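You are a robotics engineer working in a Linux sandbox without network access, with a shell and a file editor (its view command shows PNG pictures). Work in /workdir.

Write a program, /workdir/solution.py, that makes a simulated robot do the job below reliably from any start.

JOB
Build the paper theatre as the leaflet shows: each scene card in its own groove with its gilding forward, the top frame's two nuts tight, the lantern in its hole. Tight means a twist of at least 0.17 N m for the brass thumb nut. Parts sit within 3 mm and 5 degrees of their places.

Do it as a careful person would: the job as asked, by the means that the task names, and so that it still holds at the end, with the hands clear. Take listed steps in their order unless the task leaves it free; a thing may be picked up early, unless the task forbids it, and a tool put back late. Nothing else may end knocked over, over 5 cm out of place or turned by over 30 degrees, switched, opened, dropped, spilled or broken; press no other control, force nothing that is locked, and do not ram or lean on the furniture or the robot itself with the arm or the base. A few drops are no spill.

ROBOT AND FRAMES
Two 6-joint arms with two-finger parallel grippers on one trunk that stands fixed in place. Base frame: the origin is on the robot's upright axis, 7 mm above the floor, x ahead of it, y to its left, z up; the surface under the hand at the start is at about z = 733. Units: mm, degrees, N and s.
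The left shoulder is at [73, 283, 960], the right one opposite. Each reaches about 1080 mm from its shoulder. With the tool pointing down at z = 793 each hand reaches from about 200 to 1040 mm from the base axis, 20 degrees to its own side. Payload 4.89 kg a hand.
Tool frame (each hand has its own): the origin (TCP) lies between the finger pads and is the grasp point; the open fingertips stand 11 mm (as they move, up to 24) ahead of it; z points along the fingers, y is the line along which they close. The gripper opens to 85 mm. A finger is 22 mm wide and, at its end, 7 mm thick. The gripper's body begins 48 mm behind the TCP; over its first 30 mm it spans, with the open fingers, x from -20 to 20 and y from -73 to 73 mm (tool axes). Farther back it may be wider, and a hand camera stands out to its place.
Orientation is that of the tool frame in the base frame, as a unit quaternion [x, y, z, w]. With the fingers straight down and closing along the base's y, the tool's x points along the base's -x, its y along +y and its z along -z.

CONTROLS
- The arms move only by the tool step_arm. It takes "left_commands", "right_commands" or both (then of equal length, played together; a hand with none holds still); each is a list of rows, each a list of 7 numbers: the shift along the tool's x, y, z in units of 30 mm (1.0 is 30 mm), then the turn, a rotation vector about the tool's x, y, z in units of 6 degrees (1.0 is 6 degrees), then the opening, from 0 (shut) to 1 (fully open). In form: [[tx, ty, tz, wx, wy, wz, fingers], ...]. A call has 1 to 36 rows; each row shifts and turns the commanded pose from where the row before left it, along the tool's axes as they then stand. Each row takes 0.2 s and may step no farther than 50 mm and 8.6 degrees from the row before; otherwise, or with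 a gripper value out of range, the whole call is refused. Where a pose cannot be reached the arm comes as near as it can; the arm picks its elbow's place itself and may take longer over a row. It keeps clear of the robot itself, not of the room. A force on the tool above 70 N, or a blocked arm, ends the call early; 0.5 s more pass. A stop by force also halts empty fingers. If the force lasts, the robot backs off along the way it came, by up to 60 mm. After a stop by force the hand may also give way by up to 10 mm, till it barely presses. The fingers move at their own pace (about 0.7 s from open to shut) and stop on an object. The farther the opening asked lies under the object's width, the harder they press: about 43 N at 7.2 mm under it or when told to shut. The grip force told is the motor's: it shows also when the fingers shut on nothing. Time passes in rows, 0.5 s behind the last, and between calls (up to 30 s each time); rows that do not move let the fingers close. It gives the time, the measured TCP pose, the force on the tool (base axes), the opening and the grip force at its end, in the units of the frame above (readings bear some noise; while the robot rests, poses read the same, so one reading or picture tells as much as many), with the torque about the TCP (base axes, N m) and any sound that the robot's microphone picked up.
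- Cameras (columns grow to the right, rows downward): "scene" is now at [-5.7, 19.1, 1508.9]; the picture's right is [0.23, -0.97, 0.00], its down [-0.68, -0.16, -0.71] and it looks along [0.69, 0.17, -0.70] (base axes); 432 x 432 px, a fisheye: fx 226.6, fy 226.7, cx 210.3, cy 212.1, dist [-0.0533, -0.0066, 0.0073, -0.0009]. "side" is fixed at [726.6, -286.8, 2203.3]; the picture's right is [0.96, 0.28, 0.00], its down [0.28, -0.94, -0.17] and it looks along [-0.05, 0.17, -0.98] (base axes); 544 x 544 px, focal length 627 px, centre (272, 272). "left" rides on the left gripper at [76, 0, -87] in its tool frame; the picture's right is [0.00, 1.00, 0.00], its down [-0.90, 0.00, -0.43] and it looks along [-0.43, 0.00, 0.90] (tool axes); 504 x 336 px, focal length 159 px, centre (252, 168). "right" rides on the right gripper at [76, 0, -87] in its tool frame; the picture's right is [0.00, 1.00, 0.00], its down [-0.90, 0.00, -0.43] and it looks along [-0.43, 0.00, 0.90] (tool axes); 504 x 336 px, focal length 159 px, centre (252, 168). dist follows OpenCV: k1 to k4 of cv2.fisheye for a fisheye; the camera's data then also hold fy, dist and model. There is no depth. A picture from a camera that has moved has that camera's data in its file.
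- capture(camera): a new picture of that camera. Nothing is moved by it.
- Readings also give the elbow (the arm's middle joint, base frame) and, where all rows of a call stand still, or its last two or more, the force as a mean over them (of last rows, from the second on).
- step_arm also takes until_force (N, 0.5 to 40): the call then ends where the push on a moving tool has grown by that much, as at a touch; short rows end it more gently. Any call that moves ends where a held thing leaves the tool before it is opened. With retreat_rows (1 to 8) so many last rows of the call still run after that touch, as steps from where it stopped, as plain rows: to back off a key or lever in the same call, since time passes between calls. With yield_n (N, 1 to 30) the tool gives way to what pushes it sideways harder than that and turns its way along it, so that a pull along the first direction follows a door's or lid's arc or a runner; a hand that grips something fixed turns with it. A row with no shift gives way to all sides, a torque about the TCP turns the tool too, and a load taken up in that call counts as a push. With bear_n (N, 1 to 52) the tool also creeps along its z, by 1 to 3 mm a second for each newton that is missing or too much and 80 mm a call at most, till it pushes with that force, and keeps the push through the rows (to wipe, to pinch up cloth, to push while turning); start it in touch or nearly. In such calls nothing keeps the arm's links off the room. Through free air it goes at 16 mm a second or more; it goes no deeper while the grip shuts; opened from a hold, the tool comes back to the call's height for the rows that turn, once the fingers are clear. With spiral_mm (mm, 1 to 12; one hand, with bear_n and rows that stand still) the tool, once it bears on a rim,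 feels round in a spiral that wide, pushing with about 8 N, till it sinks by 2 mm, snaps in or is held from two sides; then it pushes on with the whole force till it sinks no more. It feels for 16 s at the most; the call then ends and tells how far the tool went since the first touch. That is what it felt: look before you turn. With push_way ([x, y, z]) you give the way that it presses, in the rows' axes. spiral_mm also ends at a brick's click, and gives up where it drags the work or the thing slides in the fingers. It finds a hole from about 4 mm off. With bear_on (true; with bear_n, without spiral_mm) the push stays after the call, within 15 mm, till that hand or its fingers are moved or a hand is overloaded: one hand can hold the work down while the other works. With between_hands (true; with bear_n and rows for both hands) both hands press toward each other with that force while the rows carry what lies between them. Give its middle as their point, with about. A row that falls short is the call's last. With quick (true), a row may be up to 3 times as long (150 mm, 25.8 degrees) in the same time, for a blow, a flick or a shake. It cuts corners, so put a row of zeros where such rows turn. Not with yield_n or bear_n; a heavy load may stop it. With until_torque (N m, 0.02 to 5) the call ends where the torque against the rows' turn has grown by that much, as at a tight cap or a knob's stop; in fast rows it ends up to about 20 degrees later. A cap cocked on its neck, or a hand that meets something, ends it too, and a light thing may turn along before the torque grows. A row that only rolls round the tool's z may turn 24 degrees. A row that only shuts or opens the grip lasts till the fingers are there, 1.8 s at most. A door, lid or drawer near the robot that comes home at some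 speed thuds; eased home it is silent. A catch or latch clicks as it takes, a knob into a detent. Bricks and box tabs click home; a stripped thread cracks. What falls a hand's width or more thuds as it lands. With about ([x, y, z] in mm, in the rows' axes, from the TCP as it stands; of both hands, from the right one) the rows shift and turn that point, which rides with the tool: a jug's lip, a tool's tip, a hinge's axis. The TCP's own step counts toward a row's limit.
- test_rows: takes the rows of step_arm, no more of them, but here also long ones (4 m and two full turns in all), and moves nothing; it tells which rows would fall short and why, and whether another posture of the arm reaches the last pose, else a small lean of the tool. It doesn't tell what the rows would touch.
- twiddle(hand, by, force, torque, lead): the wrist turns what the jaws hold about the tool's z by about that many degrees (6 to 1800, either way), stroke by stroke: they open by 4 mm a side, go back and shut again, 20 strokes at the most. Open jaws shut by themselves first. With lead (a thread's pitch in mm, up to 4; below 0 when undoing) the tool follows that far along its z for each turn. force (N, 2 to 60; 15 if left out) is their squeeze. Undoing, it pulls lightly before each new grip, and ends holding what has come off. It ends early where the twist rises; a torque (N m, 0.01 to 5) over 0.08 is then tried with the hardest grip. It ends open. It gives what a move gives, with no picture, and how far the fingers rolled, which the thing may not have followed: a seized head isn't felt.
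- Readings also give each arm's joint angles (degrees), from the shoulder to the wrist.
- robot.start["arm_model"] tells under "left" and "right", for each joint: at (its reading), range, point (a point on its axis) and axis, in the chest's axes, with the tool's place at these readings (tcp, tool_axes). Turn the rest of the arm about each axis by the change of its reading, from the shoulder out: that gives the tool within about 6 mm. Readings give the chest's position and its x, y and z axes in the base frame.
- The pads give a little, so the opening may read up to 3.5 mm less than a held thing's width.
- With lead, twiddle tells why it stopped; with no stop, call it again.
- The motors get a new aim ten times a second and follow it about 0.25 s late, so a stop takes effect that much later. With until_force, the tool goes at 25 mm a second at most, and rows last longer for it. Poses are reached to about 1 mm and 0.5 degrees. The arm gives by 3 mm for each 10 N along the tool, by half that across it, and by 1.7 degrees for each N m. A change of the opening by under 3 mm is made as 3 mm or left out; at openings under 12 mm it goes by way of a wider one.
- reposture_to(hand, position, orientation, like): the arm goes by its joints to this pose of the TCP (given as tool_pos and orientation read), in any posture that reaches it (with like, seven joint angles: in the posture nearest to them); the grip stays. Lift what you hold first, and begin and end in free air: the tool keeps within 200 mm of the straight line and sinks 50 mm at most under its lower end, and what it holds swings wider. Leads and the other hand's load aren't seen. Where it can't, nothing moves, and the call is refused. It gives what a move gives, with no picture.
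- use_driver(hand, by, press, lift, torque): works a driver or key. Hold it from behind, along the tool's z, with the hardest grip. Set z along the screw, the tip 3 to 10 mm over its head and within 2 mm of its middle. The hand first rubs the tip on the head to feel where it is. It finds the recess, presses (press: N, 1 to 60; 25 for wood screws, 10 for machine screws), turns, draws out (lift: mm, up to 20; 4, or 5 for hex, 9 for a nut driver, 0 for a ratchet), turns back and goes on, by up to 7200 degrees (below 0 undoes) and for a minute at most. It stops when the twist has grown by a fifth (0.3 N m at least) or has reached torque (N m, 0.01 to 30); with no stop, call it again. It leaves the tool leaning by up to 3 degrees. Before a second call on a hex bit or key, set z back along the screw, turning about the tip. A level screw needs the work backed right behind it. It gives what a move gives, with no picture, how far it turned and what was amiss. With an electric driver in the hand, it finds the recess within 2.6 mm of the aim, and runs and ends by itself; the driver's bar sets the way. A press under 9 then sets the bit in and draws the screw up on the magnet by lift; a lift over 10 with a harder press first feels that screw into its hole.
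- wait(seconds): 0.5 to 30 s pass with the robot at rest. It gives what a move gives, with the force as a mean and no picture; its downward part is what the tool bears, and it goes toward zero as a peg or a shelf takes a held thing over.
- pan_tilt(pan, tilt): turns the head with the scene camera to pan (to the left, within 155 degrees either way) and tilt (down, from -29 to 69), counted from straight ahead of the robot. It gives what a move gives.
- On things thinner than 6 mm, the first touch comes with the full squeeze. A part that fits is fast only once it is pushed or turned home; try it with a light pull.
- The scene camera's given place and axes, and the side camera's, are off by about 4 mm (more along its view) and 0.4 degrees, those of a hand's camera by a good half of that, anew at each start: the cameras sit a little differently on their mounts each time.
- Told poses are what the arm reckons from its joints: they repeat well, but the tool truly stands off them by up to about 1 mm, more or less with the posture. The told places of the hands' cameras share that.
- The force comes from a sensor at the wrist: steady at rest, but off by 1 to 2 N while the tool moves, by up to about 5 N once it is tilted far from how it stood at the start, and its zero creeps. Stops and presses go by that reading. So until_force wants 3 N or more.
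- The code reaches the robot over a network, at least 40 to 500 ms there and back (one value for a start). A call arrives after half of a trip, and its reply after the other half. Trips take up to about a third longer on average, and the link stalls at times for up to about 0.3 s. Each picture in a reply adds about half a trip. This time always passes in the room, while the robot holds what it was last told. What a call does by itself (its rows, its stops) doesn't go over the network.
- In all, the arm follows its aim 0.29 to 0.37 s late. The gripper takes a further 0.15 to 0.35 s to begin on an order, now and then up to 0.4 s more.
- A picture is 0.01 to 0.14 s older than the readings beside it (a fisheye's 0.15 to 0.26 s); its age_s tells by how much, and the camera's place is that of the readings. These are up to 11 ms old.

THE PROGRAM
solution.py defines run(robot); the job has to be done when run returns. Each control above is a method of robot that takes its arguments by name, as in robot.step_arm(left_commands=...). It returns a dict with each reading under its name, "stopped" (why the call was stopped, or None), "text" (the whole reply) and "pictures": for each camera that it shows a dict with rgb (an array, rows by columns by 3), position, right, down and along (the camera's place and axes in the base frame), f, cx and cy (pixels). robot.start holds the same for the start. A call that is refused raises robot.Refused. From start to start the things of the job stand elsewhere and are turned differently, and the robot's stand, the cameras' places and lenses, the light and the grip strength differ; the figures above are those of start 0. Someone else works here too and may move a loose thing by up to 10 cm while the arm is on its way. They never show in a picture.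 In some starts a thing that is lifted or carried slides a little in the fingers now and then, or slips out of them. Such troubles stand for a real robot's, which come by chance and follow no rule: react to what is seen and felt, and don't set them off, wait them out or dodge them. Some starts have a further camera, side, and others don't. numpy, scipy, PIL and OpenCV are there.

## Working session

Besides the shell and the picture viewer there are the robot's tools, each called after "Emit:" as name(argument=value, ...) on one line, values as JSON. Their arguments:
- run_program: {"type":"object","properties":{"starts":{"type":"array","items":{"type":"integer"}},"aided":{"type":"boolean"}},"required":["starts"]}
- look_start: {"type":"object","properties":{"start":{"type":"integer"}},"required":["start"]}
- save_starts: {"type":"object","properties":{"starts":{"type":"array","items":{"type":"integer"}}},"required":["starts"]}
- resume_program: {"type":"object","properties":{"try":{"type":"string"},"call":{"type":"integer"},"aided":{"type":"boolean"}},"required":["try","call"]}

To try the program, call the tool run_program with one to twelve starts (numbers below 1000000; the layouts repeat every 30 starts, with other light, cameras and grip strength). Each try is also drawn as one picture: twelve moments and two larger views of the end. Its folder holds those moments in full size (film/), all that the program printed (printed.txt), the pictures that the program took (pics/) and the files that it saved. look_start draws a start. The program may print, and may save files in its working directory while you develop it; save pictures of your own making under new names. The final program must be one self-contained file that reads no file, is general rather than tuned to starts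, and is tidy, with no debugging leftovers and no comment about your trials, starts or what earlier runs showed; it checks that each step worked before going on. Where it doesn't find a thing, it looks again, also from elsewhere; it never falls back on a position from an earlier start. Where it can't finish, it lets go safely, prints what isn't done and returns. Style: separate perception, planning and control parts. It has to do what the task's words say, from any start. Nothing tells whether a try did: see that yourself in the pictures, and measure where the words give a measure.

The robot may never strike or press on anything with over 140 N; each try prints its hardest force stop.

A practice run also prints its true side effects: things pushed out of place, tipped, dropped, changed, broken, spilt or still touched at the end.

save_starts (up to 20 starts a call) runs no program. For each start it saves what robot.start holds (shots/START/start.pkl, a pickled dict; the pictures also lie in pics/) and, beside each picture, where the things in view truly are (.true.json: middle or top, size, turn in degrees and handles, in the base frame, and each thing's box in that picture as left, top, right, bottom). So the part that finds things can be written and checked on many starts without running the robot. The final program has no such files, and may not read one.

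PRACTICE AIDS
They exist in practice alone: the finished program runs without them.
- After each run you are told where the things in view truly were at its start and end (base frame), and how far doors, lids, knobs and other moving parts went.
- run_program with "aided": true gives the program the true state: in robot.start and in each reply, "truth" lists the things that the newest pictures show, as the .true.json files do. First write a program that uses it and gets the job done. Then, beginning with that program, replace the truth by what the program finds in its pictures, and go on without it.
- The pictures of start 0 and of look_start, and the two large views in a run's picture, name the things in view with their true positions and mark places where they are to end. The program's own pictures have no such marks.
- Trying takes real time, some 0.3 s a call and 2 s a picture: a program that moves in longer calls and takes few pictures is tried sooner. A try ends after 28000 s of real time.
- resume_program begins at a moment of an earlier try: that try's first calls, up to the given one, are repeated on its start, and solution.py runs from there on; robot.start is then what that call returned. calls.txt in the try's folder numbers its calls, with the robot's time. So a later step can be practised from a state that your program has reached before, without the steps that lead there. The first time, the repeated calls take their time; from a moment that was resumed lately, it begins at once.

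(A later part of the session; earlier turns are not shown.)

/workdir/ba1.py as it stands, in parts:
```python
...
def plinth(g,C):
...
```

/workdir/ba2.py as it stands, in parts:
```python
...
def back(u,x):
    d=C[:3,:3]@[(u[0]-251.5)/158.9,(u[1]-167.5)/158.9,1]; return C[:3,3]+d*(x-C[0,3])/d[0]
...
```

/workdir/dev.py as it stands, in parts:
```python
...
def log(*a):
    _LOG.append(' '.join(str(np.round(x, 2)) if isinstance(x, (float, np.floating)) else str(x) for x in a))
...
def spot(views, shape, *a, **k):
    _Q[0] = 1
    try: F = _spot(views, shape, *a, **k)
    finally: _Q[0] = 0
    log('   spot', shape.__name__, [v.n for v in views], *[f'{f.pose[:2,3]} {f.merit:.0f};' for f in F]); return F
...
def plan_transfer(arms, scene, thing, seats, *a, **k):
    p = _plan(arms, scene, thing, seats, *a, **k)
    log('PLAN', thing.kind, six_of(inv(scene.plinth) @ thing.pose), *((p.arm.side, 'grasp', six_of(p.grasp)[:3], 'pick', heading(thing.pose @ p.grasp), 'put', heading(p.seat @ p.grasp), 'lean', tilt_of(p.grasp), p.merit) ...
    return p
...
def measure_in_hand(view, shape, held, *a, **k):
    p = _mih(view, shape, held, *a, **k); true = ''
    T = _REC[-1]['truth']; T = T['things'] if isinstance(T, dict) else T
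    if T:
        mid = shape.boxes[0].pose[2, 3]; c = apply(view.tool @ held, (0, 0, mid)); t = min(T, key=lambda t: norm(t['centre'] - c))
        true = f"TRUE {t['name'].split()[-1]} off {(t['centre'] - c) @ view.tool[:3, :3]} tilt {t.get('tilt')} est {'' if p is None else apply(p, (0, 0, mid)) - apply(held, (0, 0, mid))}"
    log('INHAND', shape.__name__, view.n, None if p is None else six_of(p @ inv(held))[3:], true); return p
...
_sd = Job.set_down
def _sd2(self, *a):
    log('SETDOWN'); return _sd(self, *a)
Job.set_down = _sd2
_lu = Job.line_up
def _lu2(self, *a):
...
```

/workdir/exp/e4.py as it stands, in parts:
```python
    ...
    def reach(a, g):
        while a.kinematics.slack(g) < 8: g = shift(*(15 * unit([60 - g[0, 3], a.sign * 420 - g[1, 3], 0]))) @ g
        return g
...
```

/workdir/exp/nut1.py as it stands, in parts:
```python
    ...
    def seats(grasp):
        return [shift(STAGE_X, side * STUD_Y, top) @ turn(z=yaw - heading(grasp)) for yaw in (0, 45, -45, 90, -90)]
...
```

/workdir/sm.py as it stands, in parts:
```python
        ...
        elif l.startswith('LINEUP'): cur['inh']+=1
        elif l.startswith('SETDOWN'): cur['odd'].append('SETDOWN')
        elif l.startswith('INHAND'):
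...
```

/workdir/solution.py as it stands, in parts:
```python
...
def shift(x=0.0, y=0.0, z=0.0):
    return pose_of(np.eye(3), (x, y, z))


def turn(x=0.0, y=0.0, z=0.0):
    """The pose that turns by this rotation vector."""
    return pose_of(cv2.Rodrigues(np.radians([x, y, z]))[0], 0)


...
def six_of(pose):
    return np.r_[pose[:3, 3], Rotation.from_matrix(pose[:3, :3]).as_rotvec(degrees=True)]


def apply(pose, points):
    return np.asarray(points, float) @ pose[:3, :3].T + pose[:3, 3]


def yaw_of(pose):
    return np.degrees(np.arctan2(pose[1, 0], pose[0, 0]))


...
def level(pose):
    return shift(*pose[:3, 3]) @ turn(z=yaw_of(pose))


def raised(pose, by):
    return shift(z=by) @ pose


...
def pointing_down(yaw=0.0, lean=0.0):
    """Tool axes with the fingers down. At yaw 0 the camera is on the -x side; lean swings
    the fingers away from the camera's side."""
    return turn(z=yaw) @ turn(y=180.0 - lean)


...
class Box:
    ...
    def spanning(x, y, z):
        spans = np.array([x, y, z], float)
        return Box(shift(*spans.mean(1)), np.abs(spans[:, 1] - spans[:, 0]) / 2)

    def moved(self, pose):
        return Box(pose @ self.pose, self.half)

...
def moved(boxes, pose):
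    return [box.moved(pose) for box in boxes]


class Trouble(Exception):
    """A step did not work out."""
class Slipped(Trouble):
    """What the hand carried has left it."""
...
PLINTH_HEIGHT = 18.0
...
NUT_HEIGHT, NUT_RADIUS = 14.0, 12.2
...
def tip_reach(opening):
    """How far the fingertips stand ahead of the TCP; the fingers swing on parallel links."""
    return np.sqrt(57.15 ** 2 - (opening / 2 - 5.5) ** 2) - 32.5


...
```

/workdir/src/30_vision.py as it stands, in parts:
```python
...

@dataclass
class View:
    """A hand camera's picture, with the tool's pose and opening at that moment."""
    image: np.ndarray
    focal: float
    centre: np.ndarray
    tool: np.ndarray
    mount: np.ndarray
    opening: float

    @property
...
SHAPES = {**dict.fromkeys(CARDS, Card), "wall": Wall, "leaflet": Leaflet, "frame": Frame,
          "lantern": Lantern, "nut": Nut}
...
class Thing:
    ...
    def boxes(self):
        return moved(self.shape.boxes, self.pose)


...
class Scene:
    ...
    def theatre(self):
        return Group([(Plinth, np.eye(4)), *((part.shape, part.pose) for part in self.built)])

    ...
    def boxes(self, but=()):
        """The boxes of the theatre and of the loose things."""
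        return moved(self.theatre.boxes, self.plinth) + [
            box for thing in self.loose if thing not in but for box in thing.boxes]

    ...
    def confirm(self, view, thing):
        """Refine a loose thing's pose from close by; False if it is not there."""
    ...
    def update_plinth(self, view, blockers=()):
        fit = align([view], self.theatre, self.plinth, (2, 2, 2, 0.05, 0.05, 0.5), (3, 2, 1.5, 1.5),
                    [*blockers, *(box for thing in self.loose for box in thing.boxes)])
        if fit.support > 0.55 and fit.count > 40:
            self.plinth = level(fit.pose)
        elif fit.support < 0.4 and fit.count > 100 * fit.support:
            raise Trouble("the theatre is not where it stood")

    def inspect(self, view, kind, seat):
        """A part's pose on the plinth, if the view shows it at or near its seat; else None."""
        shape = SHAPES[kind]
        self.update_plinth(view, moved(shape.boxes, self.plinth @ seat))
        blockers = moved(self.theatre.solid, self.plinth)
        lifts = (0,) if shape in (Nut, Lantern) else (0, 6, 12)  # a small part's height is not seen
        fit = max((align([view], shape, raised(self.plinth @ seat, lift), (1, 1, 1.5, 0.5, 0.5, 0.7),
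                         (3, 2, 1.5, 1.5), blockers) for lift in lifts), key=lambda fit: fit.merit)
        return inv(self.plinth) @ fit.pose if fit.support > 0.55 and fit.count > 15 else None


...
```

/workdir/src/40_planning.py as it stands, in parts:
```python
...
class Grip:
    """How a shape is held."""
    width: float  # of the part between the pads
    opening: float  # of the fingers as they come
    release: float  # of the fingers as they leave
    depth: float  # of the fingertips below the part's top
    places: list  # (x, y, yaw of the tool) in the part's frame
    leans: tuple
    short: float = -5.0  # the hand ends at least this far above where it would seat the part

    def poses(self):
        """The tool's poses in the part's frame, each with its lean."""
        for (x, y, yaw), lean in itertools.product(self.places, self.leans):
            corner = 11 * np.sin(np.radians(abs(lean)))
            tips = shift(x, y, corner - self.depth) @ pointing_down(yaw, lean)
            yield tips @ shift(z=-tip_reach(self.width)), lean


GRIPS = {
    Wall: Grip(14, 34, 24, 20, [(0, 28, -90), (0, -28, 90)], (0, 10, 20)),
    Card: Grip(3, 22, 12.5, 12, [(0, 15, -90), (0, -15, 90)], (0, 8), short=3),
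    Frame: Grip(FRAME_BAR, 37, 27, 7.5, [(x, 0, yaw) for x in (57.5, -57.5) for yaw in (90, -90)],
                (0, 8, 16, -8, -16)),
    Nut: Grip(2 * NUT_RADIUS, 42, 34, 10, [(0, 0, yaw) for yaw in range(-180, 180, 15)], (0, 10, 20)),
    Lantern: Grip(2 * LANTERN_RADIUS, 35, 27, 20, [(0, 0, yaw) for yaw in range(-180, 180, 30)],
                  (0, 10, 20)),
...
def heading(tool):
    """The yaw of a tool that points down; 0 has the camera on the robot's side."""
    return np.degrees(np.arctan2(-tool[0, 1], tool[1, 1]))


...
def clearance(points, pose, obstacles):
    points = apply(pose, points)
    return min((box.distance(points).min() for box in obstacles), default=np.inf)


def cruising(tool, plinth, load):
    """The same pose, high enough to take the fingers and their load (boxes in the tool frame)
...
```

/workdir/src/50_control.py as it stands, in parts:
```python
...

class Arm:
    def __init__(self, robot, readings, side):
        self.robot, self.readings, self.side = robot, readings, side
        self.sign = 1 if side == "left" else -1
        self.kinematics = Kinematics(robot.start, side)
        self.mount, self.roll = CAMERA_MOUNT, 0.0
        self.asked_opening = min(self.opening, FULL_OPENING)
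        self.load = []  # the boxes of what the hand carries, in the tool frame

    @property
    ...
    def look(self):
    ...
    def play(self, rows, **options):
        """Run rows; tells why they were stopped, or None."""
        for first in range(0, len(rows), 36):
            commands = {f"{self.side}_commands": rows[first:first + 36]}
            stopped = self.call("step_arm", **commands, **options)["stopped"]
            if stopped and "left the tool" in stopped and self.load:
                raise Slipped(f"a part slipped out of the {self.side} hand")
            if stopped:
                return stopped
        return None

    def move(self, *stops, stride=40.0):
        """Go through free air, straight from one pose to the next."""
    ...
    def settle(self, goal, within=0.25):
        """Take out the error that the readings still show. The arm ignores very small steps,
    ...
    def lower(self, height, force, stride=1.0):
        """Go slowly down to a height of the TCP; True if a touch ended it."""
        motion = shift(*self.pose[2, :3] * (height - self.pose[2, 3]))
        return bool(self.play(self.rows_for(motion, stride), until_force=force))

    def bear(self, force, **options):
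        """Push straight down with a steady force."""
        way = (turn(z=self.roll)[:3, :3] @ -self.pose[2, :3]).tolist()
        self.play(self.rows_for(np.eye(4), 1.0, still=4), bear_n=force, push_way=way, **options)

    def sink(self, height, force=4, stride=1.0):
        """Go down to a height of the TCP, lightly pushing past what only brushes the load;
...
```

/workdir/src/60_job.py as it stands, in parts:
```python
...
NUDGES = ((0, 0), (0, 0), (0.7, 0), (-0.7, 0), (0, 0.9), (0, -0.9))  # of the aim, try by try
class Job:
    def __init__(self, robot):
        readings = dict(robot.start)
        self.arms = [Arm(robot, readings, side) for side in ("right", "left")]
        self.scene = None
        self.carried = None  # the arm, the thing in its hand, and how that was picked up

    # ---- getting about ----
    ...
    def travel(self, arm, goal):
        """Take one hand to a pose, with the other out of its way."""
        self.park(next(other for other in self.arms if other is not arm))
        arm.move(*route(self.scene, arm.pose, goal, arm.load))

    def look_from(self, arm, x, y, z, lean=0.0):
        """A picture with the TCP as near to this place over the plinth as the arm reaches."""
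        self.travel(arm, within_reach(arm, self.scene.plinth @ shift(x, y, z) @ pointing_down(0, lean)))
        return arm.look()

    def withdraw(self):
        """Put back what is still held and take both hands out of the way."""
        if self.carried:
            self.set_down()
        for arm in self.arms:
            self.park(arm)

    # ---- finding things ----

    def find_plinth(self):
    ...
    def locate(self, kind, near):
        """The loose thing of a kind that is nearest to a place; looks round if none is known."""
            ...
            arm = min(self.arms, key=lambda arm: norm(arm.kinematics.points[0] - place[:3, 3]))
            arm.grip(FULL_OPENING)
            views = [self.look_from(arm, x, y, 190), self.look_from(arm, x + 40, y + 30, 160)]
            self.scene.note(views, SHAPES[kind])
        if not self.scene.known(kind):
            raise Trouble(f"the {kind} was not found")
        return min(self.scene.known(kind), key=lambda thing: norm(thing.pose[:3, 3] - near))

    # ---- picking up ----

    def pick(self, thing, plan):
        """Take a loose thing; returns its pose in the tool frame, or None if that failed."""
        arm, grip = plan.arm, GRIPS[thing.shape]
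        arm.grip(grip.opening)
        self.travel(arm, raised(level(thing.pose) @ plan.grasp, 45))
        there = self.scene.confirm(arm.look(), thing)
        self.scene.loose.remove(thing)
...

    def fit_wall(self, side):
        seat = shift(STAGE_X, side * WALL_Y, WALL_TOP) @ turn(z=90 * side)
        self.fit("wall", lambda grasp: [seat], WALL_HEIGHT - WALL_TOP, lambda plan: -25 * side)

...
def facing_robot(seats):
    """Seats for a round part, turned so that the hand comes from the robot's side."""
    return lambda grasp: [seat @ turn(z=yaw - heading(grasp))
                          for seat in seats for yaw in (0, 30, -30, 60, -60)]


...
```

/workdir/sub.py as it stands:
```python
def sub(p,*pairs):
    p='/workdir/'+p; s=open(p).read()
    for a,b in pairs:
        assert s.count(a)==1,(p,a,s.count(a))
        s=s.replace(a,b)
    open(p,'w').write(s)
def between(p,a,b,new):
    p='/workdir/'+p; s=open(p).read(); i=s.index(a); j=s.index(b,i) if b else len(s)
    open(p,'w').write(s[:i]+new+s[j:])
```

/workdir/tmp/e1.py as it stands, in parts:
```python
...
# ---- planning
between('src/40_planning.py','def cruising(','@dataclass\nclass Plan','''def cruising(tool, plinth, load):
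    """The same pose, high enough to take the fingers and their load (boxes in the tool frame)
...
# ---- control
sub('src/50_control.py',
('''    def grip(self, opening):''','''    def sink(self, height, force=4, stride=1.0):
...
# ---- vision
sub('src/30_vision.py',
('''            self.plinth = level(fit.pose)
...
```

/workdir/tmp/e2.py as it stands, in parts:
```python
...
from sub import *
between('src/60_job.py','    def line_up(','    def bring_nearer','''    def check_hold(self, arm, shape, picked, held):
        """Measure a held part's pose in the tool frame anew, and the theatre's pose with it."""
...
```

View /workdir/tmp/a.png

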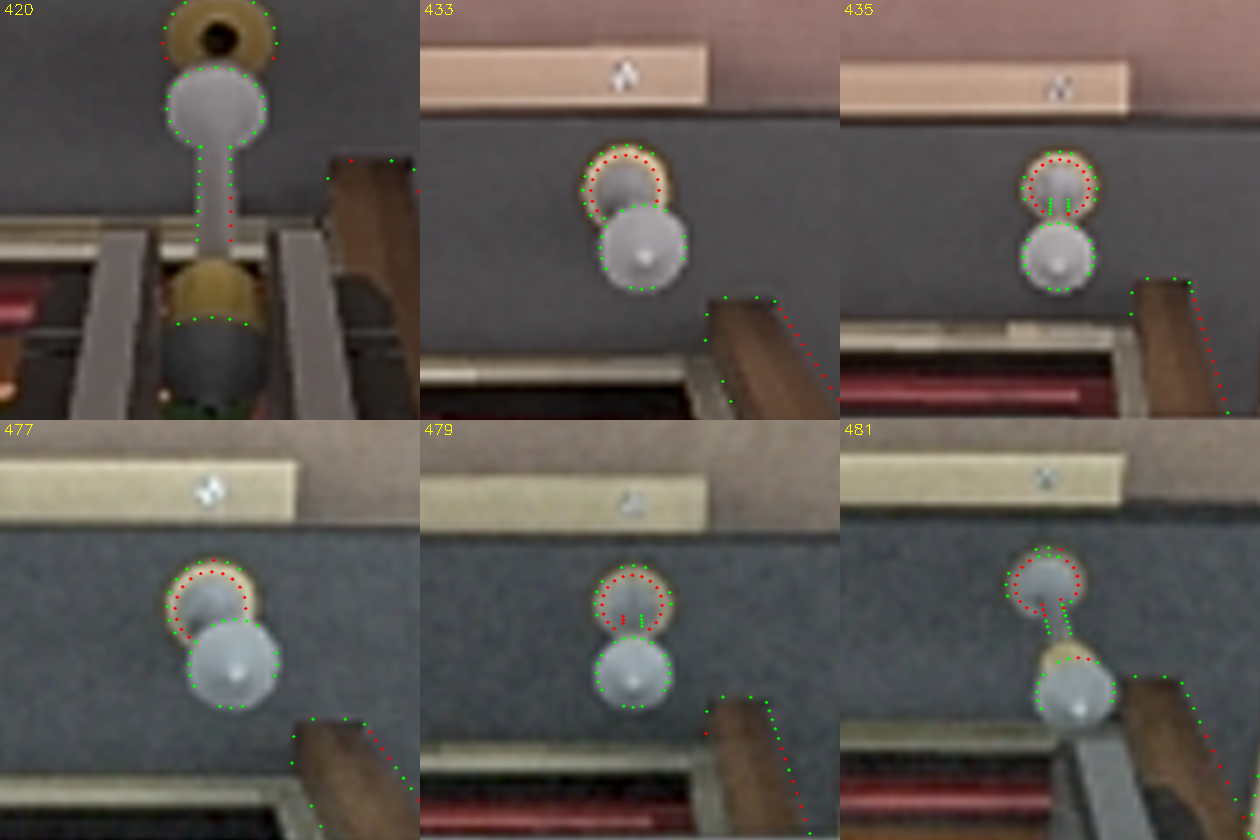

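```bash
cd /workdir && cat > tmp/e3.py <<'EOF'
import sys; sys.path.insert(0,'/workdir')
from sub import *
sub('src/30_vision.py',
('''        blockers = moved(self.theatre.solid, self.plinth)
''','''        floor = Box.spanning((-86, 86), (-100, 100), (0, 2))  # edges down there are the plinth's
        blockers = moved([*self.theatre.solid, floor], self.plinth)
'''),
("if fit.support > 0.55 and fit.count > 15 else None","if fit.support > 0.55 and fit.count > 10 else None"))
sub('src/50_control.py',
('''class Arm:
''','''@dataclass
class Hold:
    """A thing in a hand, with its pose in the tool frame as picked up and as last measured."""
    thing: Thing
    picked: np.ndarray
    measured: np.ndarray


class Arm:
'''),
('''        self.load = []  # the boxes of what the hand carries, in the tool frame
''','''        self.hold = None

    @property
    def load(self):
        """The boxes of what the hand carries, in the tool frame."""
        return moved(self.hold.thing.shape.boxes, self.hold.measured) if self.hold else []
'''),
('in stopped and self.load:','in stopped and self.hold:'))
between('src/60_job.py','    # ---- picking up ----','    def fit_wall','''    # ---- picking up and setting down ----

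    @staticmethod
    def take(arm, thing, goal, grasp):
        """Close the fingers on a thing at a pose of the tool and lift it; False if that failed."""
        grip, opening = GRIPS[thing.shape], arm.asked_opening
        arm.move(raised(goal, grip.depth + 8))
        arm.settle(raised(goal, grip.depth + 8), 0.6)
        if not arm.lower(goal[2, 3], 5, 2.5) or arm.pose[2, 3] < goal[2, 3] + 2:
            arm.grip(0)
            if grip.fits(arm.opening):
                off = six_of(inv(arm.pose) @ goal)
                picked = shift(off[0], 0, off[2]) @ inv(grasp)
                arm.hold = Hold(thing, picked, picked)
                arm.move(raised(arm.pose, grip.lift), stride=6)
                return True
            arm.grip(opening)
        arm.move(raised(goal, 45))
        return False

    def pick(self, thing, plan):
        """Look at a loose thing from close by and take it; False if that failed."""
        plan.arm.grip(GRIPS[thing.shape].opening)
        self.travel(plan.arm, raised(level(thing.pose) @ plan.grasp, 45))
        there = self.scene.confirm(plan.arm.look(), thing) or thing.shape is Card
        self.scene.loose.remove(thing)
        return there and self.take(plan.arm, thing, level(thing.pose) @ plan.grasp, plan.grasp)

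    @staticmethod
    def check_hold(arm, view):
        """See how the held part lies in the fingers now."""
        hold = arm.hold
        if not GRIPS[hold.thing.shape].fits(arm.opening):
            raise Slipped(f"the {hold.thing.kind} slipped out of the {arm.side} hand")
        measured = measure_in_hand(view, hold.thing.shape, hold.picked)
        if measured is not None:
            hold.measured = measured

    @staticmethod
    def let_go(arm):
        arm.grip(GRIPS[arm.hold.thing.shape].release)
        arm.hold = None
        arm.move(raised(arm.pose, 30), stride=8)

    def set_down(self, arm, place=None):
        """Set the held thing down, by default where it came from."""
        hold, thing = arm.hold, arm.hold.thing
        thing.pose = level(thing.pose) if place is None else place
        self.travel(arm, raised(thing.pose @ inv(hold.measured), 45))
        self.check_hold(arm, arm.look())
        goal = thing.pose @ inv(hold.measured)
        arm.settle(raised(goal, 25))
        arm.sink(goal[2, 3] - 3)
        self.let_go(arm)
        self.scene.loose.append(thing)

    def bring_nearer(self, thing):
        """Set a nut down in front of the plinth, where both hands reach."""
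        scene, height = self.scene, NUT_HEIGHT - PLINTH_HEIGHT
        spots = [shift(-135, y, height) for y in (0, -50, 50)]
        free = [spot for spot in spots if clearance(spot[None, :3, 3], scene.plinth, scene.boxes()) > 35]
        plan = thing.shape is Nut and plan_transfer(self.arms, scene, thing, facing_robot(free))
        if not plan:
            raise Trouble(f"the {thing.kind} cannot be reached")
        if self.pick(thing, plan):
            self.set_down(plan.arm, scene.plinth @ plan.seat)

    # ---- putting in ----

    def line_up(self, arm, seat, entry, aside):
        """Bring the held part over its seat, a little above where it enters, and tell the tool's
        pose that seats it. The first look is from aside, where the part hides less of the theatre."""
        scene, hold = self.scene, arm.hold
        over = scene.plinth @ shift(y=aside) @ seat @ inv(hold.measured)
        self.travel(arm, cruising(over, scene.plinth, arm.load))
        view = arm.look()
        self.check_hold(arm, view)
        scene.update_plinth(view, moved(arm.load, view.tool))
        hover = raised(scene.plinth @ seat @ inv(hold.measured), entry + 13)
        arm.move(cruising(hover, scene.plinth, arm.load), hover, stride=15)
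        view = arm.look()
        if hold.thing.shape not in (Wall, Card):  # their edges now mingle with the theatre's
            self.check_hold(arm, view)
        scene.update_plinth(view, moved(arm.load, view.tool))
        return scene.plinth @ seat @ inv(hold.measured)

    def insert(self, arm, seat, entry, aside):
        """Lower the held part into its seat, which it enters so far above; False if it won't go."""
        shape = arm.hold.thing.shape
        for attempt, (dx, dy) in enumerate(NUDGES):
            goal = self.line_up(arm, seat, entry, aside)
            goal = shift(*self.scene.plinth[:3, :3] @ (dx, dy, 0)) @ goal
            as_picked = (self.scene.plinth @ seat @ inv(arm.hold.picked))[2, 3]
            goal[2, 3] = seated = max(goal[2, 3], as_picked)
            arm.settle(raised(goal, entry + 8))
            if arm.sink(seated + max(entry - 7, 2)):
                if attempt == 0 or shape not in (Nut, Lantern):
                    continue
                arm.bear(8, spiral_mm=4)
            if not arm.sink(seated + 9, 6, 4.0):
                arm.sink(as_picked + GRIPS[shape].short)
            if arm.pose[2, 3] < seated + (12 if shape is Card else 3.5):
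                return True
        return False

    def feel_top(self, arm, seat):
        """Press lightly on a part with shut fingers; tells how far above its seat its top is."""
        top = apply(self.scene.plinth @ seat, (0, 0, tip_reach(0)))
        touch = shift(*top) @ pointing_down(heading(arm.pose))
        arm.grip(0)
        arm.move(raised(touch, 16), stride=15)
        for _ in range(4):
            arm.lower(top[2] - 3.5, 3)
            height = arm.pose[2, 3] - top[2]
            if height < 1.5:
                break
        arm.move(raised(touch, 30), stride=15)
        return height

    def check_seated(self, arm, kind, seat):
        """The pose in which a part stands in the theatre; None if it is not in its seat."""
        if SHAPES[kind] is Card:
            return seat if abs(self.feel_top(arm, seat)) < 2.5 else None
        x, y = seat[:2, 3]
        for dx, dy, z in ((30, -0.4 * y, 160), (0, 0, 190), (-30, -0.7 * y, 160)):
            pose = self.scene.inspect(self.look_from(arm, x + dx, y + dy, z), kind, seat)
            if pose is not None and (np.abs(pose[:3, 3] - seat[:3, 3]) < (2, 2, 3)).all():
                return shift(*pose[:2, 3], seat[2, 3]) @ turn(z=yaw_of(pose))
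        return None

    def put_in(self, plan, entry, aside):
        """Seat the held part and let go of it; if it then sits wrong, take it again and start over.
        False if it would not go in and was put back."""
        arm, thing = plan.arm, plan.arm.hold.thing
        for _ in range(4):
            if not self.insert(arm, plan.seat, entry, aside):
                self.set_down(arm)
                return False
            released = arm.pose
            self.let_go(arm)
            pose = self.check_seated(arm, thing.kind, plan.seat)
            if pose is not None:
                self.scene.built.append(Thing(thing.kind, pose))
                return True
            arm.grip(GRIPS[thing.shape].release)
            self.travel(arm, raised(released, 45))
            if not self.take(arm, thing, released, plan.grasp):
                break
        raise Trouble(f"the {thing.kind} does not sit in its place")

    def fit(self, kind, seats, entry, aside):
        """Fetch a part and put it in one of seats(grasp), which it enters so far above.
        aside(plan) tells where to look from before."""
        scene = self.scene
        near = apply(scene.plinth, seats(np.eye(4))[0][:3, 3])
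        for _ in range(8):
            thing = self.locate(kind, near)
            near = thing.pose[:3, 3]
            plan = plan_transfer(self.arms, scene, thing, seats)
            if plan and thing.shape is Frame:  # in the hand, it will hide the theatre
                self.travel(plan.arm, raised(scene.plinth @ plan.seat @ plan.grasp, 45))
                scene.update_plinth(plan.arm.look())
            try:
                if plan is None:
                    self.bring_nearer(thing)
                elif self.pick(thing, plan) and self.put_in(plan, entry, aside(plan)):
                    return
            except Slipped:
                for arm in self.arms:
                    arm.hold = None
        raise Trouble(f"the {kind} could not be put in")

''')
sub('src/60_job.py',
('''        self.carried = None  # the arm, the thing in its hand, and how that was picked up
''',''),
('''        if self.carried:
            self.set_down()
        for arm in self.arms:
''','''        for arm in self.arms:
            if arm.hold:
                self.set_down(arm)
        for arm in self.arms:
'''))
sub('src/40_planning.py',
('''    places: list  #''','''    lift: float  # that takes the part clear of its rack and its neighbours
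    places: list  #'''),
('''    def poses(self):''','''    def fits(self, opening):
        return abs(opening - self.width) < 1.8

    def poses(self):'''),
('Grip(14, 34, 24, 20, [','Grip(14, 34, 24, 20, 90, ['),
('Grip(3, 22, 12.5, 12, [','Grip(3, 22, 12.5, 12, 90, ['),
('27, 7.5, [','27, 7.5, 40, ['),
('34, 10, [','34, 10, 40, ['),
('27, 20, [','27, 20, 40, ['))
sub('dev.py',("def _sd2(self, *a):","def _sd2(self, *a):"))
sub('sm.py',("        elif l.startswith('SETDOWN')","        elif l.startswith('TAKE'): cur['takes']=cur.get('takes',0)+1; cur['odd']+=['retake']*(cur['takes']>cur['plans'])\n        elif l.startswith('SETDOWN')"))
sub('dev.py',("_lu = Job.line_up","""_tk = Job.take
def _tk2(*a):
    log('TAKE'); return _tk(*a)
Job.take = staticmethod(_tk2)
_lu = Job.line_up"""))
EOF
python3 tmp/e3.py && ./build.sh && python3 -c "
from off import *"; python3 -m pyflakes solution.py 2>&1 | head
```

```text
python3.13: No module named pyflakes
```

Emit:
run_program(starts=[10,11,12,13,14,15,16,17], aided=true)

```text
start 10: the program ran to its end; ended at 1347 s after 449 calls; force stops 0; side effects: none; picture: runs/021_start10/film.png
truly, at the start (base frame, mm): grooved wall middle [730.0, 274.0, 783.0], turned -179.0 degrees; grooved wall middle [698.0, -197.0, 783.0], turned -179.0 degrees; sky scene card middle [649.0, -197.0, 778.0], turned -89.0 degrees; hill scene card middle [642.0, 273.0, 778.0], turned -89.0 degrees; town scene card middle [562.0, 271.0, 778.0], turned -89.0 degrees; forest scene card middle [610.0, -198.0, 778.0], turned -89.0 degrees; fence scene card middle [681.0, 273.0, 778.0], turned -89.0 degrees; curtain scene card middle [571.0, -199.0, 778.0], turned -89.0 degrees; arch scene card middle [601.0, 272.0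, 778.0], turned -89.0 degrees; top frame middle [839.0, -238.0, 735.0], turned -98.0 degrees; toy street lantern middle [642.0, -318.0, 769.0], turned -89.0 degrees; brass thumb nut middle [679.0, 490.0, 737.0], turned -120.0 degrees; brass thumb nut middle [823.0, 287.0, 737.0], turned 25.0 degrees; theatre plinth middle [696.0, 38.0, 794.0], turned -89.0 degrees
truly, at the end (base frame, mm): grooved wall middle [712.0, 107.0, 788.0], turned -89.0 degrees; grooved wall middle [714.0, -31.0, 788.0], turned 91.0 degrees; sky scene card middle [761.0, 39.0, 791.0], turned -89.0 degrees; hill scene card middle [745.0, 39.0, 791.0], turned -89.0 degrees; town scene card middle [729.0, 39.0, 791.0], turned -89.0 degrees; forest scene card middle [713.0, 38.0, 791.0], turned -89.0 degrees; fence scene card middle [697.0, 38.0, 791.0], turned -89.0 degrees; curtain scene card middle [681.0, 38.0, 791.0], turned -89.0 degrees; arch scene card middle [665.0, 37.0, 791.0], turned -89.0 degrees; top frame middle [713.0, 38.0, 841.0], turned -90.0 degrees; toy street lantern middle [626.0, 79.0, 775.0], turned -89.0 degrees; brass thumb nut middle [712.0, 126.0, 852.0], turned -164.0 degrees; brass thumb nut middle [714.0, -50.0, 852.0], turned 5.0 degrees
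The theatre is built.

start 11: the program ran to its end; ended at 1039 s after 496 calls; force stops 0; side effects: none; picture: runs/021_start11/film.png
truly, at the start (base frame, mm): grooved wall middle [811.0, 52.0, 803.0], turned 174.0 degrees; grooved wall middle [721.0, -411.0, 803.0], turned 174.0 degrees; sky scene card middle [672.0, -406.0, 798.0], turned -96.0 degrees; hill scene card middle [724.0, 61.0, 798.0], turned -96.0 degrees; town scene card middle [644.0, 70.0, 798.0], turned -96.0 degrees; forest scene card middle [634.0, -402.0, 798.0], turned -96.0 degrees; fence scene card middle [762.0, 57.0, 798.0], turned -96.0 degrees; curtain scene card middle [595.0, -398.0, 798.0], turned -96.0 degrees; arch scene card middle [683.0, 65.0, 798.0], turned -96.0 degrees; top frame middle [810.0, -453.0, 754.0], turned -97.0 degrees; toy street lantern middle [651.0, -525.0, 788.0], turned -96.0 degrees; brass thumb nut middle [817.0, 225.0, 757.0], turned 171.0 degrees; brass thumb nut middle [947.0, 105.0, 757.0], turned -84.0 degrees; theatre plinth middle [748.0, -178.0, 814.0], turned -96.0 degrees
truly, at the end (base frame, mm): grooved wall middle [772.0, -111.0, 808.0], turned -96.0 degrees; grooved wall middle [757.0, -248.0, 808.0], turned 84.0 degrees; sky scene card middle [812.0, -185.0, 811.0], turned -96.0 degrees; hill scene card middle [796.0, -183.0, 811.0], turned -96.0 degrees; town scene card middle [780.0, -181.0, 811.0], turned -96.0 degrees; forest scene card middle [764.0, -180.0, 811.0], turned -96.0 degrees; fence scene card middle [749.0, -178.0, 811.0], turned -96.0 degrees; curtain scene card middle [733.0, -176.0, 811.0], turned -96.0 degrees; arch scene card middle [717.0, -175.0, 811.0], turned -96.0 degrees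; top frame middle [765.0, -180.0, 860.0], turned -96.0 degrees; toy street lantern middle [651.0, -525.0, 788.0], turned -96.0 degrees; brass thumb nut middle [817.0, 225.0, 757.0], turned 171.0 degrees; brass thumb nut middle [947.0, 106.0, 757.0], turned -83.0 degrees
Stopped: the nut does not sit in its place. Not done: the right nut, the left nut, tightening the nuts, the lantern.

start 12: the program ran to its end; ended at 1601 s after 480 calls; force stops 0; side effects: none; picture: runs/021_start12/film.png
truly, at the start (base frame, mm): grooved wall middle [700.0, 55.0, 798.0], turned 174.0 degrees; grooved wall middle [610.0, -408.0, 798.0], turned 174.0 degrees; sky scene card middle [561.0, -403.0, 793.0], turned -96.0 degrees; hill scene card middle [613.0, 64.0, 793.0], turned -96.0 degrees; town scene card middle [533.0, 73.0, 793.0], turned -96.0 degrees; forest scene card middle [522.0, -399.0, 793.0], turned -96.0 degrees; fence scene card middle [651.0, 60.0, 793.0], turned -96.0 degrees; curtain scene card middle [483.0, -394.0, 793.0], turned -96.0 degrees; arch scene card middle [572.0, 69.0, 793.0], turned -96.0 degrees; top frame middle [707.0, -467.0, 750.0], turned -95.0 degrees; toy street lantern middle [539.0, -521.0, 784.0], turned -96.0 degrees; brass thumb nut middle [528.0, 200.0, 752.0], turned -101.0 degrees; brass thumb nut middle [627.0, 269.0, 752.0], turned -103.0 degrees; theatre plinth middle [637.0, -175.0, 809.0], turned -96.0 degrees
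truly, at the end (base frame, mm): grooved wall middle [660.0, -108.0, 803.0], turned -96.0 degrees; grooved wall middle [645.0, -246.0, 803.0], turned 84.0 degrees; sky scene card middle [700.0, -182.0, 806.0], turned -96.0 degrees; hill scene card middle [684.0, -181.0, 806.0], turned -96.0 degrees; town scene card middle [668.0, -179.0, 806.0], turned -96.0 degrees; forest scene card middle [652.0, -178.0, 806.0], turned -96.0 degrees; fence scene card middle [637.0, -174.0, 806.0], turned -96.0 degrees; curtain scene card middle [621.0, -174.0, 806.0], turned -96.0 degrees; arch scene card middle [605.0, -172.0, 806.0], turned -96.0 degrees; top frame middle [653.0, -177.0, 855.0], turned 84.0 degrees; toy street lantern middle [539.0, -521.0, 784.0], turned -96.0 degrees; brass thumb nut middle [643.0, -264.0, 867.0], turned -145.0 degrees; brass thumb nut middle [662.0, -89.0, 867.0], turned -143.0 degrees
Stopped: the nuts do not stay tight. Not done: tightening the nuts, the lantern.

start 13: the program ran to its end; ended at 1601 s after 509 calls; force stops 0; side effects: none; picture: runs/021_start13/film.png
truly, at the start (base frame, mm): grooved wall middle [640.0, 177.0, 799.0], turned 179.0 degrees; grooved wall middle [595.0, -292.0, 799.0], turned 179.0 degrees; sky scene card middle [546.0, -292.0, 794.0], turned -91.0 degrees; hill scene card middle [552.0, 178.0, 794.0], turned -91.0 degrees; town scene card middle [472.0, 179.0, 794.0], turned -91.0 degrees; forest scene card middle [507.0, -291.0, 794.0], turned -91.0 degrees; fence scene card middle [591.0, 178.0, 794.0], turned -91.0 degrees; curtain scene card middle [468.0, -291.0, 794.0], turned -91.0 degrees; arch scene card middle [511.0, 179.0, 794.0], turned -91.0 degrees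; top frame middle [775.0, -304.0, 750.0], turned -82.0 degrees; toy street lantern middle [536.0, -412.0, 784.0], turned -91.0 degrees; brass thumb nut middle [701.0, 413.0, 753.0], turned 76.0 degrees; brass thumb nut middle [468.0, -2.0, 753.0], turned 171.0 degrees; theatre plinth middle [600.0, -57.0, 810.0], turned -91.0 degrees
truly, at the end (base frame, mm): grooved wall middle [617.0, 11.0, 804.0], turned -91.0 degrees; grooved wall middle [615.0, -127.0, 804.0], turned 89.0 degrees; sky scene card middle [663.0, -58.0, 807.0], turned -91.0 degrees; hill scene card middle [647.0, -58.0, 807.0], turned -91.0 degrees; town scene card middle [632.0, -58.0, 807.0], turned -91.0 degrees; forest scene card middle [616.0, -58.0, 807.0], turned -91.0 degrees; fence scene card middle [600.0, -58.0, 807.0], turned -91.0 degrees; curtain scene card middle [584.0, -57.0, 807.0], turned -91.0 degrees; arch scene card middle [568.0, -56.0, 807.0], turned -91.0 degrees; top frame middle [615.0, -57.0, 856.0], turned -91.0 degrees; toy street lantern middle [536.0, -412.0, 784.0], turned -91.0 degrees; brass thumb nut middle [617.0, 31.0, 868.0], turned 38.0 degrees; brass thumb nut middle [614.0, -145.0, 868.0], turned 137.0 degrees
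Stopped: the nuts do not stay tight. Not done: tightening the nuts, the lantern.

start 14: the program ran to its end; ended at 1642 s after 466 calls; force stops 0; side effects: none; picture: runs/021_start14/film.png
truly, at the start (base frame, mm): grooved wall middle [797.0, 3.0, 787.0], turned 174.0 degrees; grooved wall middle [707.0, -460.0, 787.0], turned 174.0 degrees; sky scene card middle [658.0, -455.0, 782.0], turned -96.0 degrees; hill scene card middle [709.0, 12.0, 782.0], turned -96.0 degrees; town scene card middle [630.0, 21.0, 782.0], turned -96.0 degrees; forest scene card middle [620.0, -451.0, 782.0], turned -96.0 degrees; fence scene card middle [748.0, 8.0, 782.0], turned -96.0 degrees; curtain scene card middle [581.0, -447.0, 782.0], turned -96.0 degrees; arch scene card middle [668.0, 17.0, 782.0], turned -96.0 degrees; top frame middle [917.0, -533.0, 738.0], turned -105.0 degrees; toy street lantern middle [637.0, -573.0, 772.0], turned -96.0 degrees; brass thumb nut middle [891.0, 58.0, 741.0], turned 117.0 degrees; brass thumb nut middle [580.0, -197.0, 741.0], turned 99.0 degrees; theatre plinth middle [734.0, -227.0, 798.0], turned -96.0 degrees
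truly, at the end (base frame, mm): grooved wall middle [758.0, -160.0, 792.0], turned -97.0 degrees; grooved wall middle [742.0, -298.0, 792.0], turned 83.0 degrees; sky scene card middle [797.0, -236.0, 795.0], turned -97.0 degrees; hill scene card middle [781.0, -234.0, 795.0], turned -97.0 degrees; town scene card middle [766.0, -231.0, 795.0], turned -97.0 degrees; forest scene card middle [750.0, -229.0, 795.0], turned -97.0 degrees; fence scene card middle [734.0, -227.0, 795.0], turned -97.0 degrees; curtain scene card middle [718.0, -225.0, 795.0], turned -97.0 degrees; arch scene card middle [702.0, -223.0, 795.0], turned -97.0 degrees; top frame middle [750.0, -229.0, 844.0], turned -97.0 degrees; toy street lantern middle [637.0, -573.0, 772.0], turned -96.0 degrees; brass thumb nut middle [760.0, -141.0, 856.0], turned 74.0 degrees; brass thumb nut middle [740.0, -316.0, 856.0], turned 72.0 degrees
Stopped: the nuts do not stay tight. Not done: tightening the nuts, the lantern.

start 15: the program ran to its end; ended at 1364 s after 453 calls; force stops 0; side effects: none; picture: runs/021_start15/film.png
truly, at the start (base frame, mm): grooved wall middle [791.0, 140.0, 786.0], turned 176.0 degrees; grooved wall middle [715.0, -326.0, 786.0], turned 176.0 degrees; sky scene card middle [666.0, -322.0, 781.0], turned -94.0 degrees; hill scene card middle [703.0, 147.0, 781.0], turned -94.0 degrees; town scene card middle [623.0, 153.0, 781.0], turned -94.0 degrees; forest scene card middle [627.0, -319.0, 781.0], turned -94.0 degrees; fence scene card middle [742.0, 144.0, 781.0], turned -94.0 degrees; curtain scene card middle [589.0, -316.0, 781.0], turned -94.0 degrees; arch scene card middle [662.0, 150.0, 781.0], turned -94.0 degrees;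 top frame middle [816.0, -429.0, 737.0], turned 81.0 degrees; toy street lantern middle [648.0, -441.0, 771.0], turned -94.0 degrees; brass thumb nut middle [582.0, 16.0, 740.0], turned -48.0 degrees; brass thumb nut middle [602.0, 269.0, 740.0], turned -116.0 degrees; theatre plinth middle [735.0, -91.0, 797.0], turned -94.0 degrees
truly, at the end (base frame, mm): grooved wall middle [756.0, -24.0, 791.0], turned -94.0 degrees; grooved wall middle [746.0, -162.0, 791.0], turned 86.0 degrees; sky scene card middle [799.0, -96.0, 794.0], turned -94.0 degrees; hill scene card middle [783.0, -96.0, 794.0], turned -94.0 degrees; town scene card middle [767.0, -95.0, 794.0], turned -94.0 degrees; forest scene card middle [751.0, -94.0, 794.0], turned -94.0 degrees; fence scene card middle [735.0, -91.0, 794.0], turned -94.0 degrees; curtain scene card middle [719.0, -91.0, 794.0], turned -94.0 degrees; arch scene card middle [703.0, -90.0, 794.0], turned -94.0 degrees; top frame middle [751.0, -93.0, 843.0], turned 86.0 degrees; toy street lantern middle [668.0, -45.0, 777.0], turned -104.0 degrees; brass thumb nut middle [744.0, -181.0, 855.0], turned -52.0 degrees; brass thumb nut middle [757.0, -5.0, 855.0], turned -127.0 degrees
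The theatre is built.

start 16: the program ran to its end; ended at 1428 s after 448 calls; force stops 0; side effects: none; picture: runs/021_start16/film.png
truly, at the start (base frame, mm): grooved wall middle [768.0, 223.0, 797.0], turned 180.0 degrees; grooved wall middle [727.0, -247.0, 797.0], turned 180.0 degrees; sky scene card middle [678.0, -247.0, 792.0], turned -90.0 degrees; hill scene card middle [680.0, 223.0, 792.0], turned -90.0 degrees; town scene card middle [600.0, 223.0, 792.0], turned -90.0 degrees; forest scene card middle [639.0, -247.0, 792.0], turned -90.0 degrees; fence scene card middle [718.0, 223.0, 792.0], turned -90.0 degrees; curtain scene card middle [600.0, -247.0, 792.0], turned -90.0 degrees; arch scene card middle [638.0, 223.0, 792.0], turned -90.0 degrees; top frame middle [852.0, -289.0, 748.0], turned -67.0 degrees; toy street lantern middle [669.0, -367.0, 782.0], turned -90.0 degrees; brass thumb nut middle [755.0, 419.0, 751.0], turned -17.0 degrees; brass thumb nut middle [890.0, 53.0, 751.0], turned -135.0 degrees; theatre plinth middle [729.0, -12.0, 808.0], turned -90.0 degrees
truly, at the end (base frame, mm): grooved wall middle [746.0, 57.0, 802.0], turned -91.0 degrees; grooved wall middle [745.0, -82.0, 802.0], turned 89.0 degrees; sky scene card middle [793.0, -14.0, 805.0], turned -91.0 degrees; hill scene card middle [777.0, -12.0, 805.0], turned -91.0 degrees; town scene card middle [761.0, -13.0, 805.0], turned -91.0 degrees; forest scene card middle [745.0, -13.0, 805.0], turned -91.0 degrees; fence scene card middle [729.0, -13.0, 805.0], turned -91.0 degrees; curtain scene card middle [713.0, -13.0, 805.0], turned -91.0 degrees; arch scene card middle [698.0, -12.0, 805.0], turned -91.0 degrees; top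 frame middle [745.0, -13.0, 854.0], turned -91.0 degrees; toy street lantern middle [658.0, 30.0, 788.0], turned -90.0 degrees; brass thumb nut middle [746.0, 75.0, 866.0], turned -59.0 degrees; brass thumb nut middle [744.0, -101.0, 866.0], turned -96.0 degrees
The theatre is built.

start 17: the program ran to its end; ended at 456 s after 243 calls; force stops 0; side effects: none; picture: runs/021_start17/film.png
truly, at the start (base frame, mm): grooved wall middle [726.0, 306.0, 788.0], turned -173.0 degrees; grooved wall middle [740.0, -165.0, 788.0], turned -173.0 degrees; sky scene card middle [691.0, -171.0, 783.0], turned -83.0 degrees; hill scene card middle [639.0, 296.0, 783.0], turned -83.0 degrees; town scene card middle [559.0, 287.0, 783.0], turned -83.0 degrees; forest scene card middle [652.0, -175.0, 783.0], turned -83.0 degrees; fence scene card middle [677.0, 301.0, 783.0], turned -83.0 degrees; curtain scene card middle [614.0, -180.0, 783.0], turned -83.0 degrees; arch scene card middle [598.0, 292.0, 783.0], turned -83.0 degrees; top frame middle [896.0, -195.0, 739.0], turned 85.0 degrees; toy street lantern middle [696.0, -291.0, 774.0], turned -83.0 degrees; brass thumb nut middle [669.0, 413.0, 742.0], turned -10.0 degrees; brass thumb nut middle [770.0, 512.0, 742.0], turned -176.0 degrees; theatre plinth middle [715.0, 68.0, 799.0], turned -83.0 degrees
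truly, at the end (base frame, mm): grooved wall middle [723.0, 139.0, 793.0], turned -83.0 degrees; grooved wall middle [739.0, 2.0, 793.0], turned 97.0 degrees; sky scene card middle [733.0, -154.0, 755.0], turned -84.0 degrees; hill scene card middle [639.0, 296.0, 783.0], turned -83.0 degrees; town scene card middle [559.0, 287.0, 783.0], turned -83.0 degrees; forest scene card middle [652.0, -175.0, 783.0], turned -83.0 degrees; fence scene card middle [677.0, 301.0, 783.0], turned -83.0 degrees; curtain scene card middle [614.0, -180.0, 783.0], turned -83.0 degrees; arch scene card middle [598.0, 292.0, 783.0], turned -83.0 degrees; top frame middle [896.0, -195.0, 739.0], turned 85.0 degrees; toy street lantern middle [696.0, -291.0, 774.0], turned -83.0 degrees; brass thumb nut middle [669.0, 413.0, 742.0], turned -10.0 degrees; brass thumb nut middle [770.0, 512.0, 742.0], turned -176.0 degrees
Stopped: the sky was not found. Not done: the sky card, the hill card, the town card, the forest card, the fence card, the curtain card, the arch card, the top frame, the right nut, the left nut, tightening the nuts, the lantern.
```

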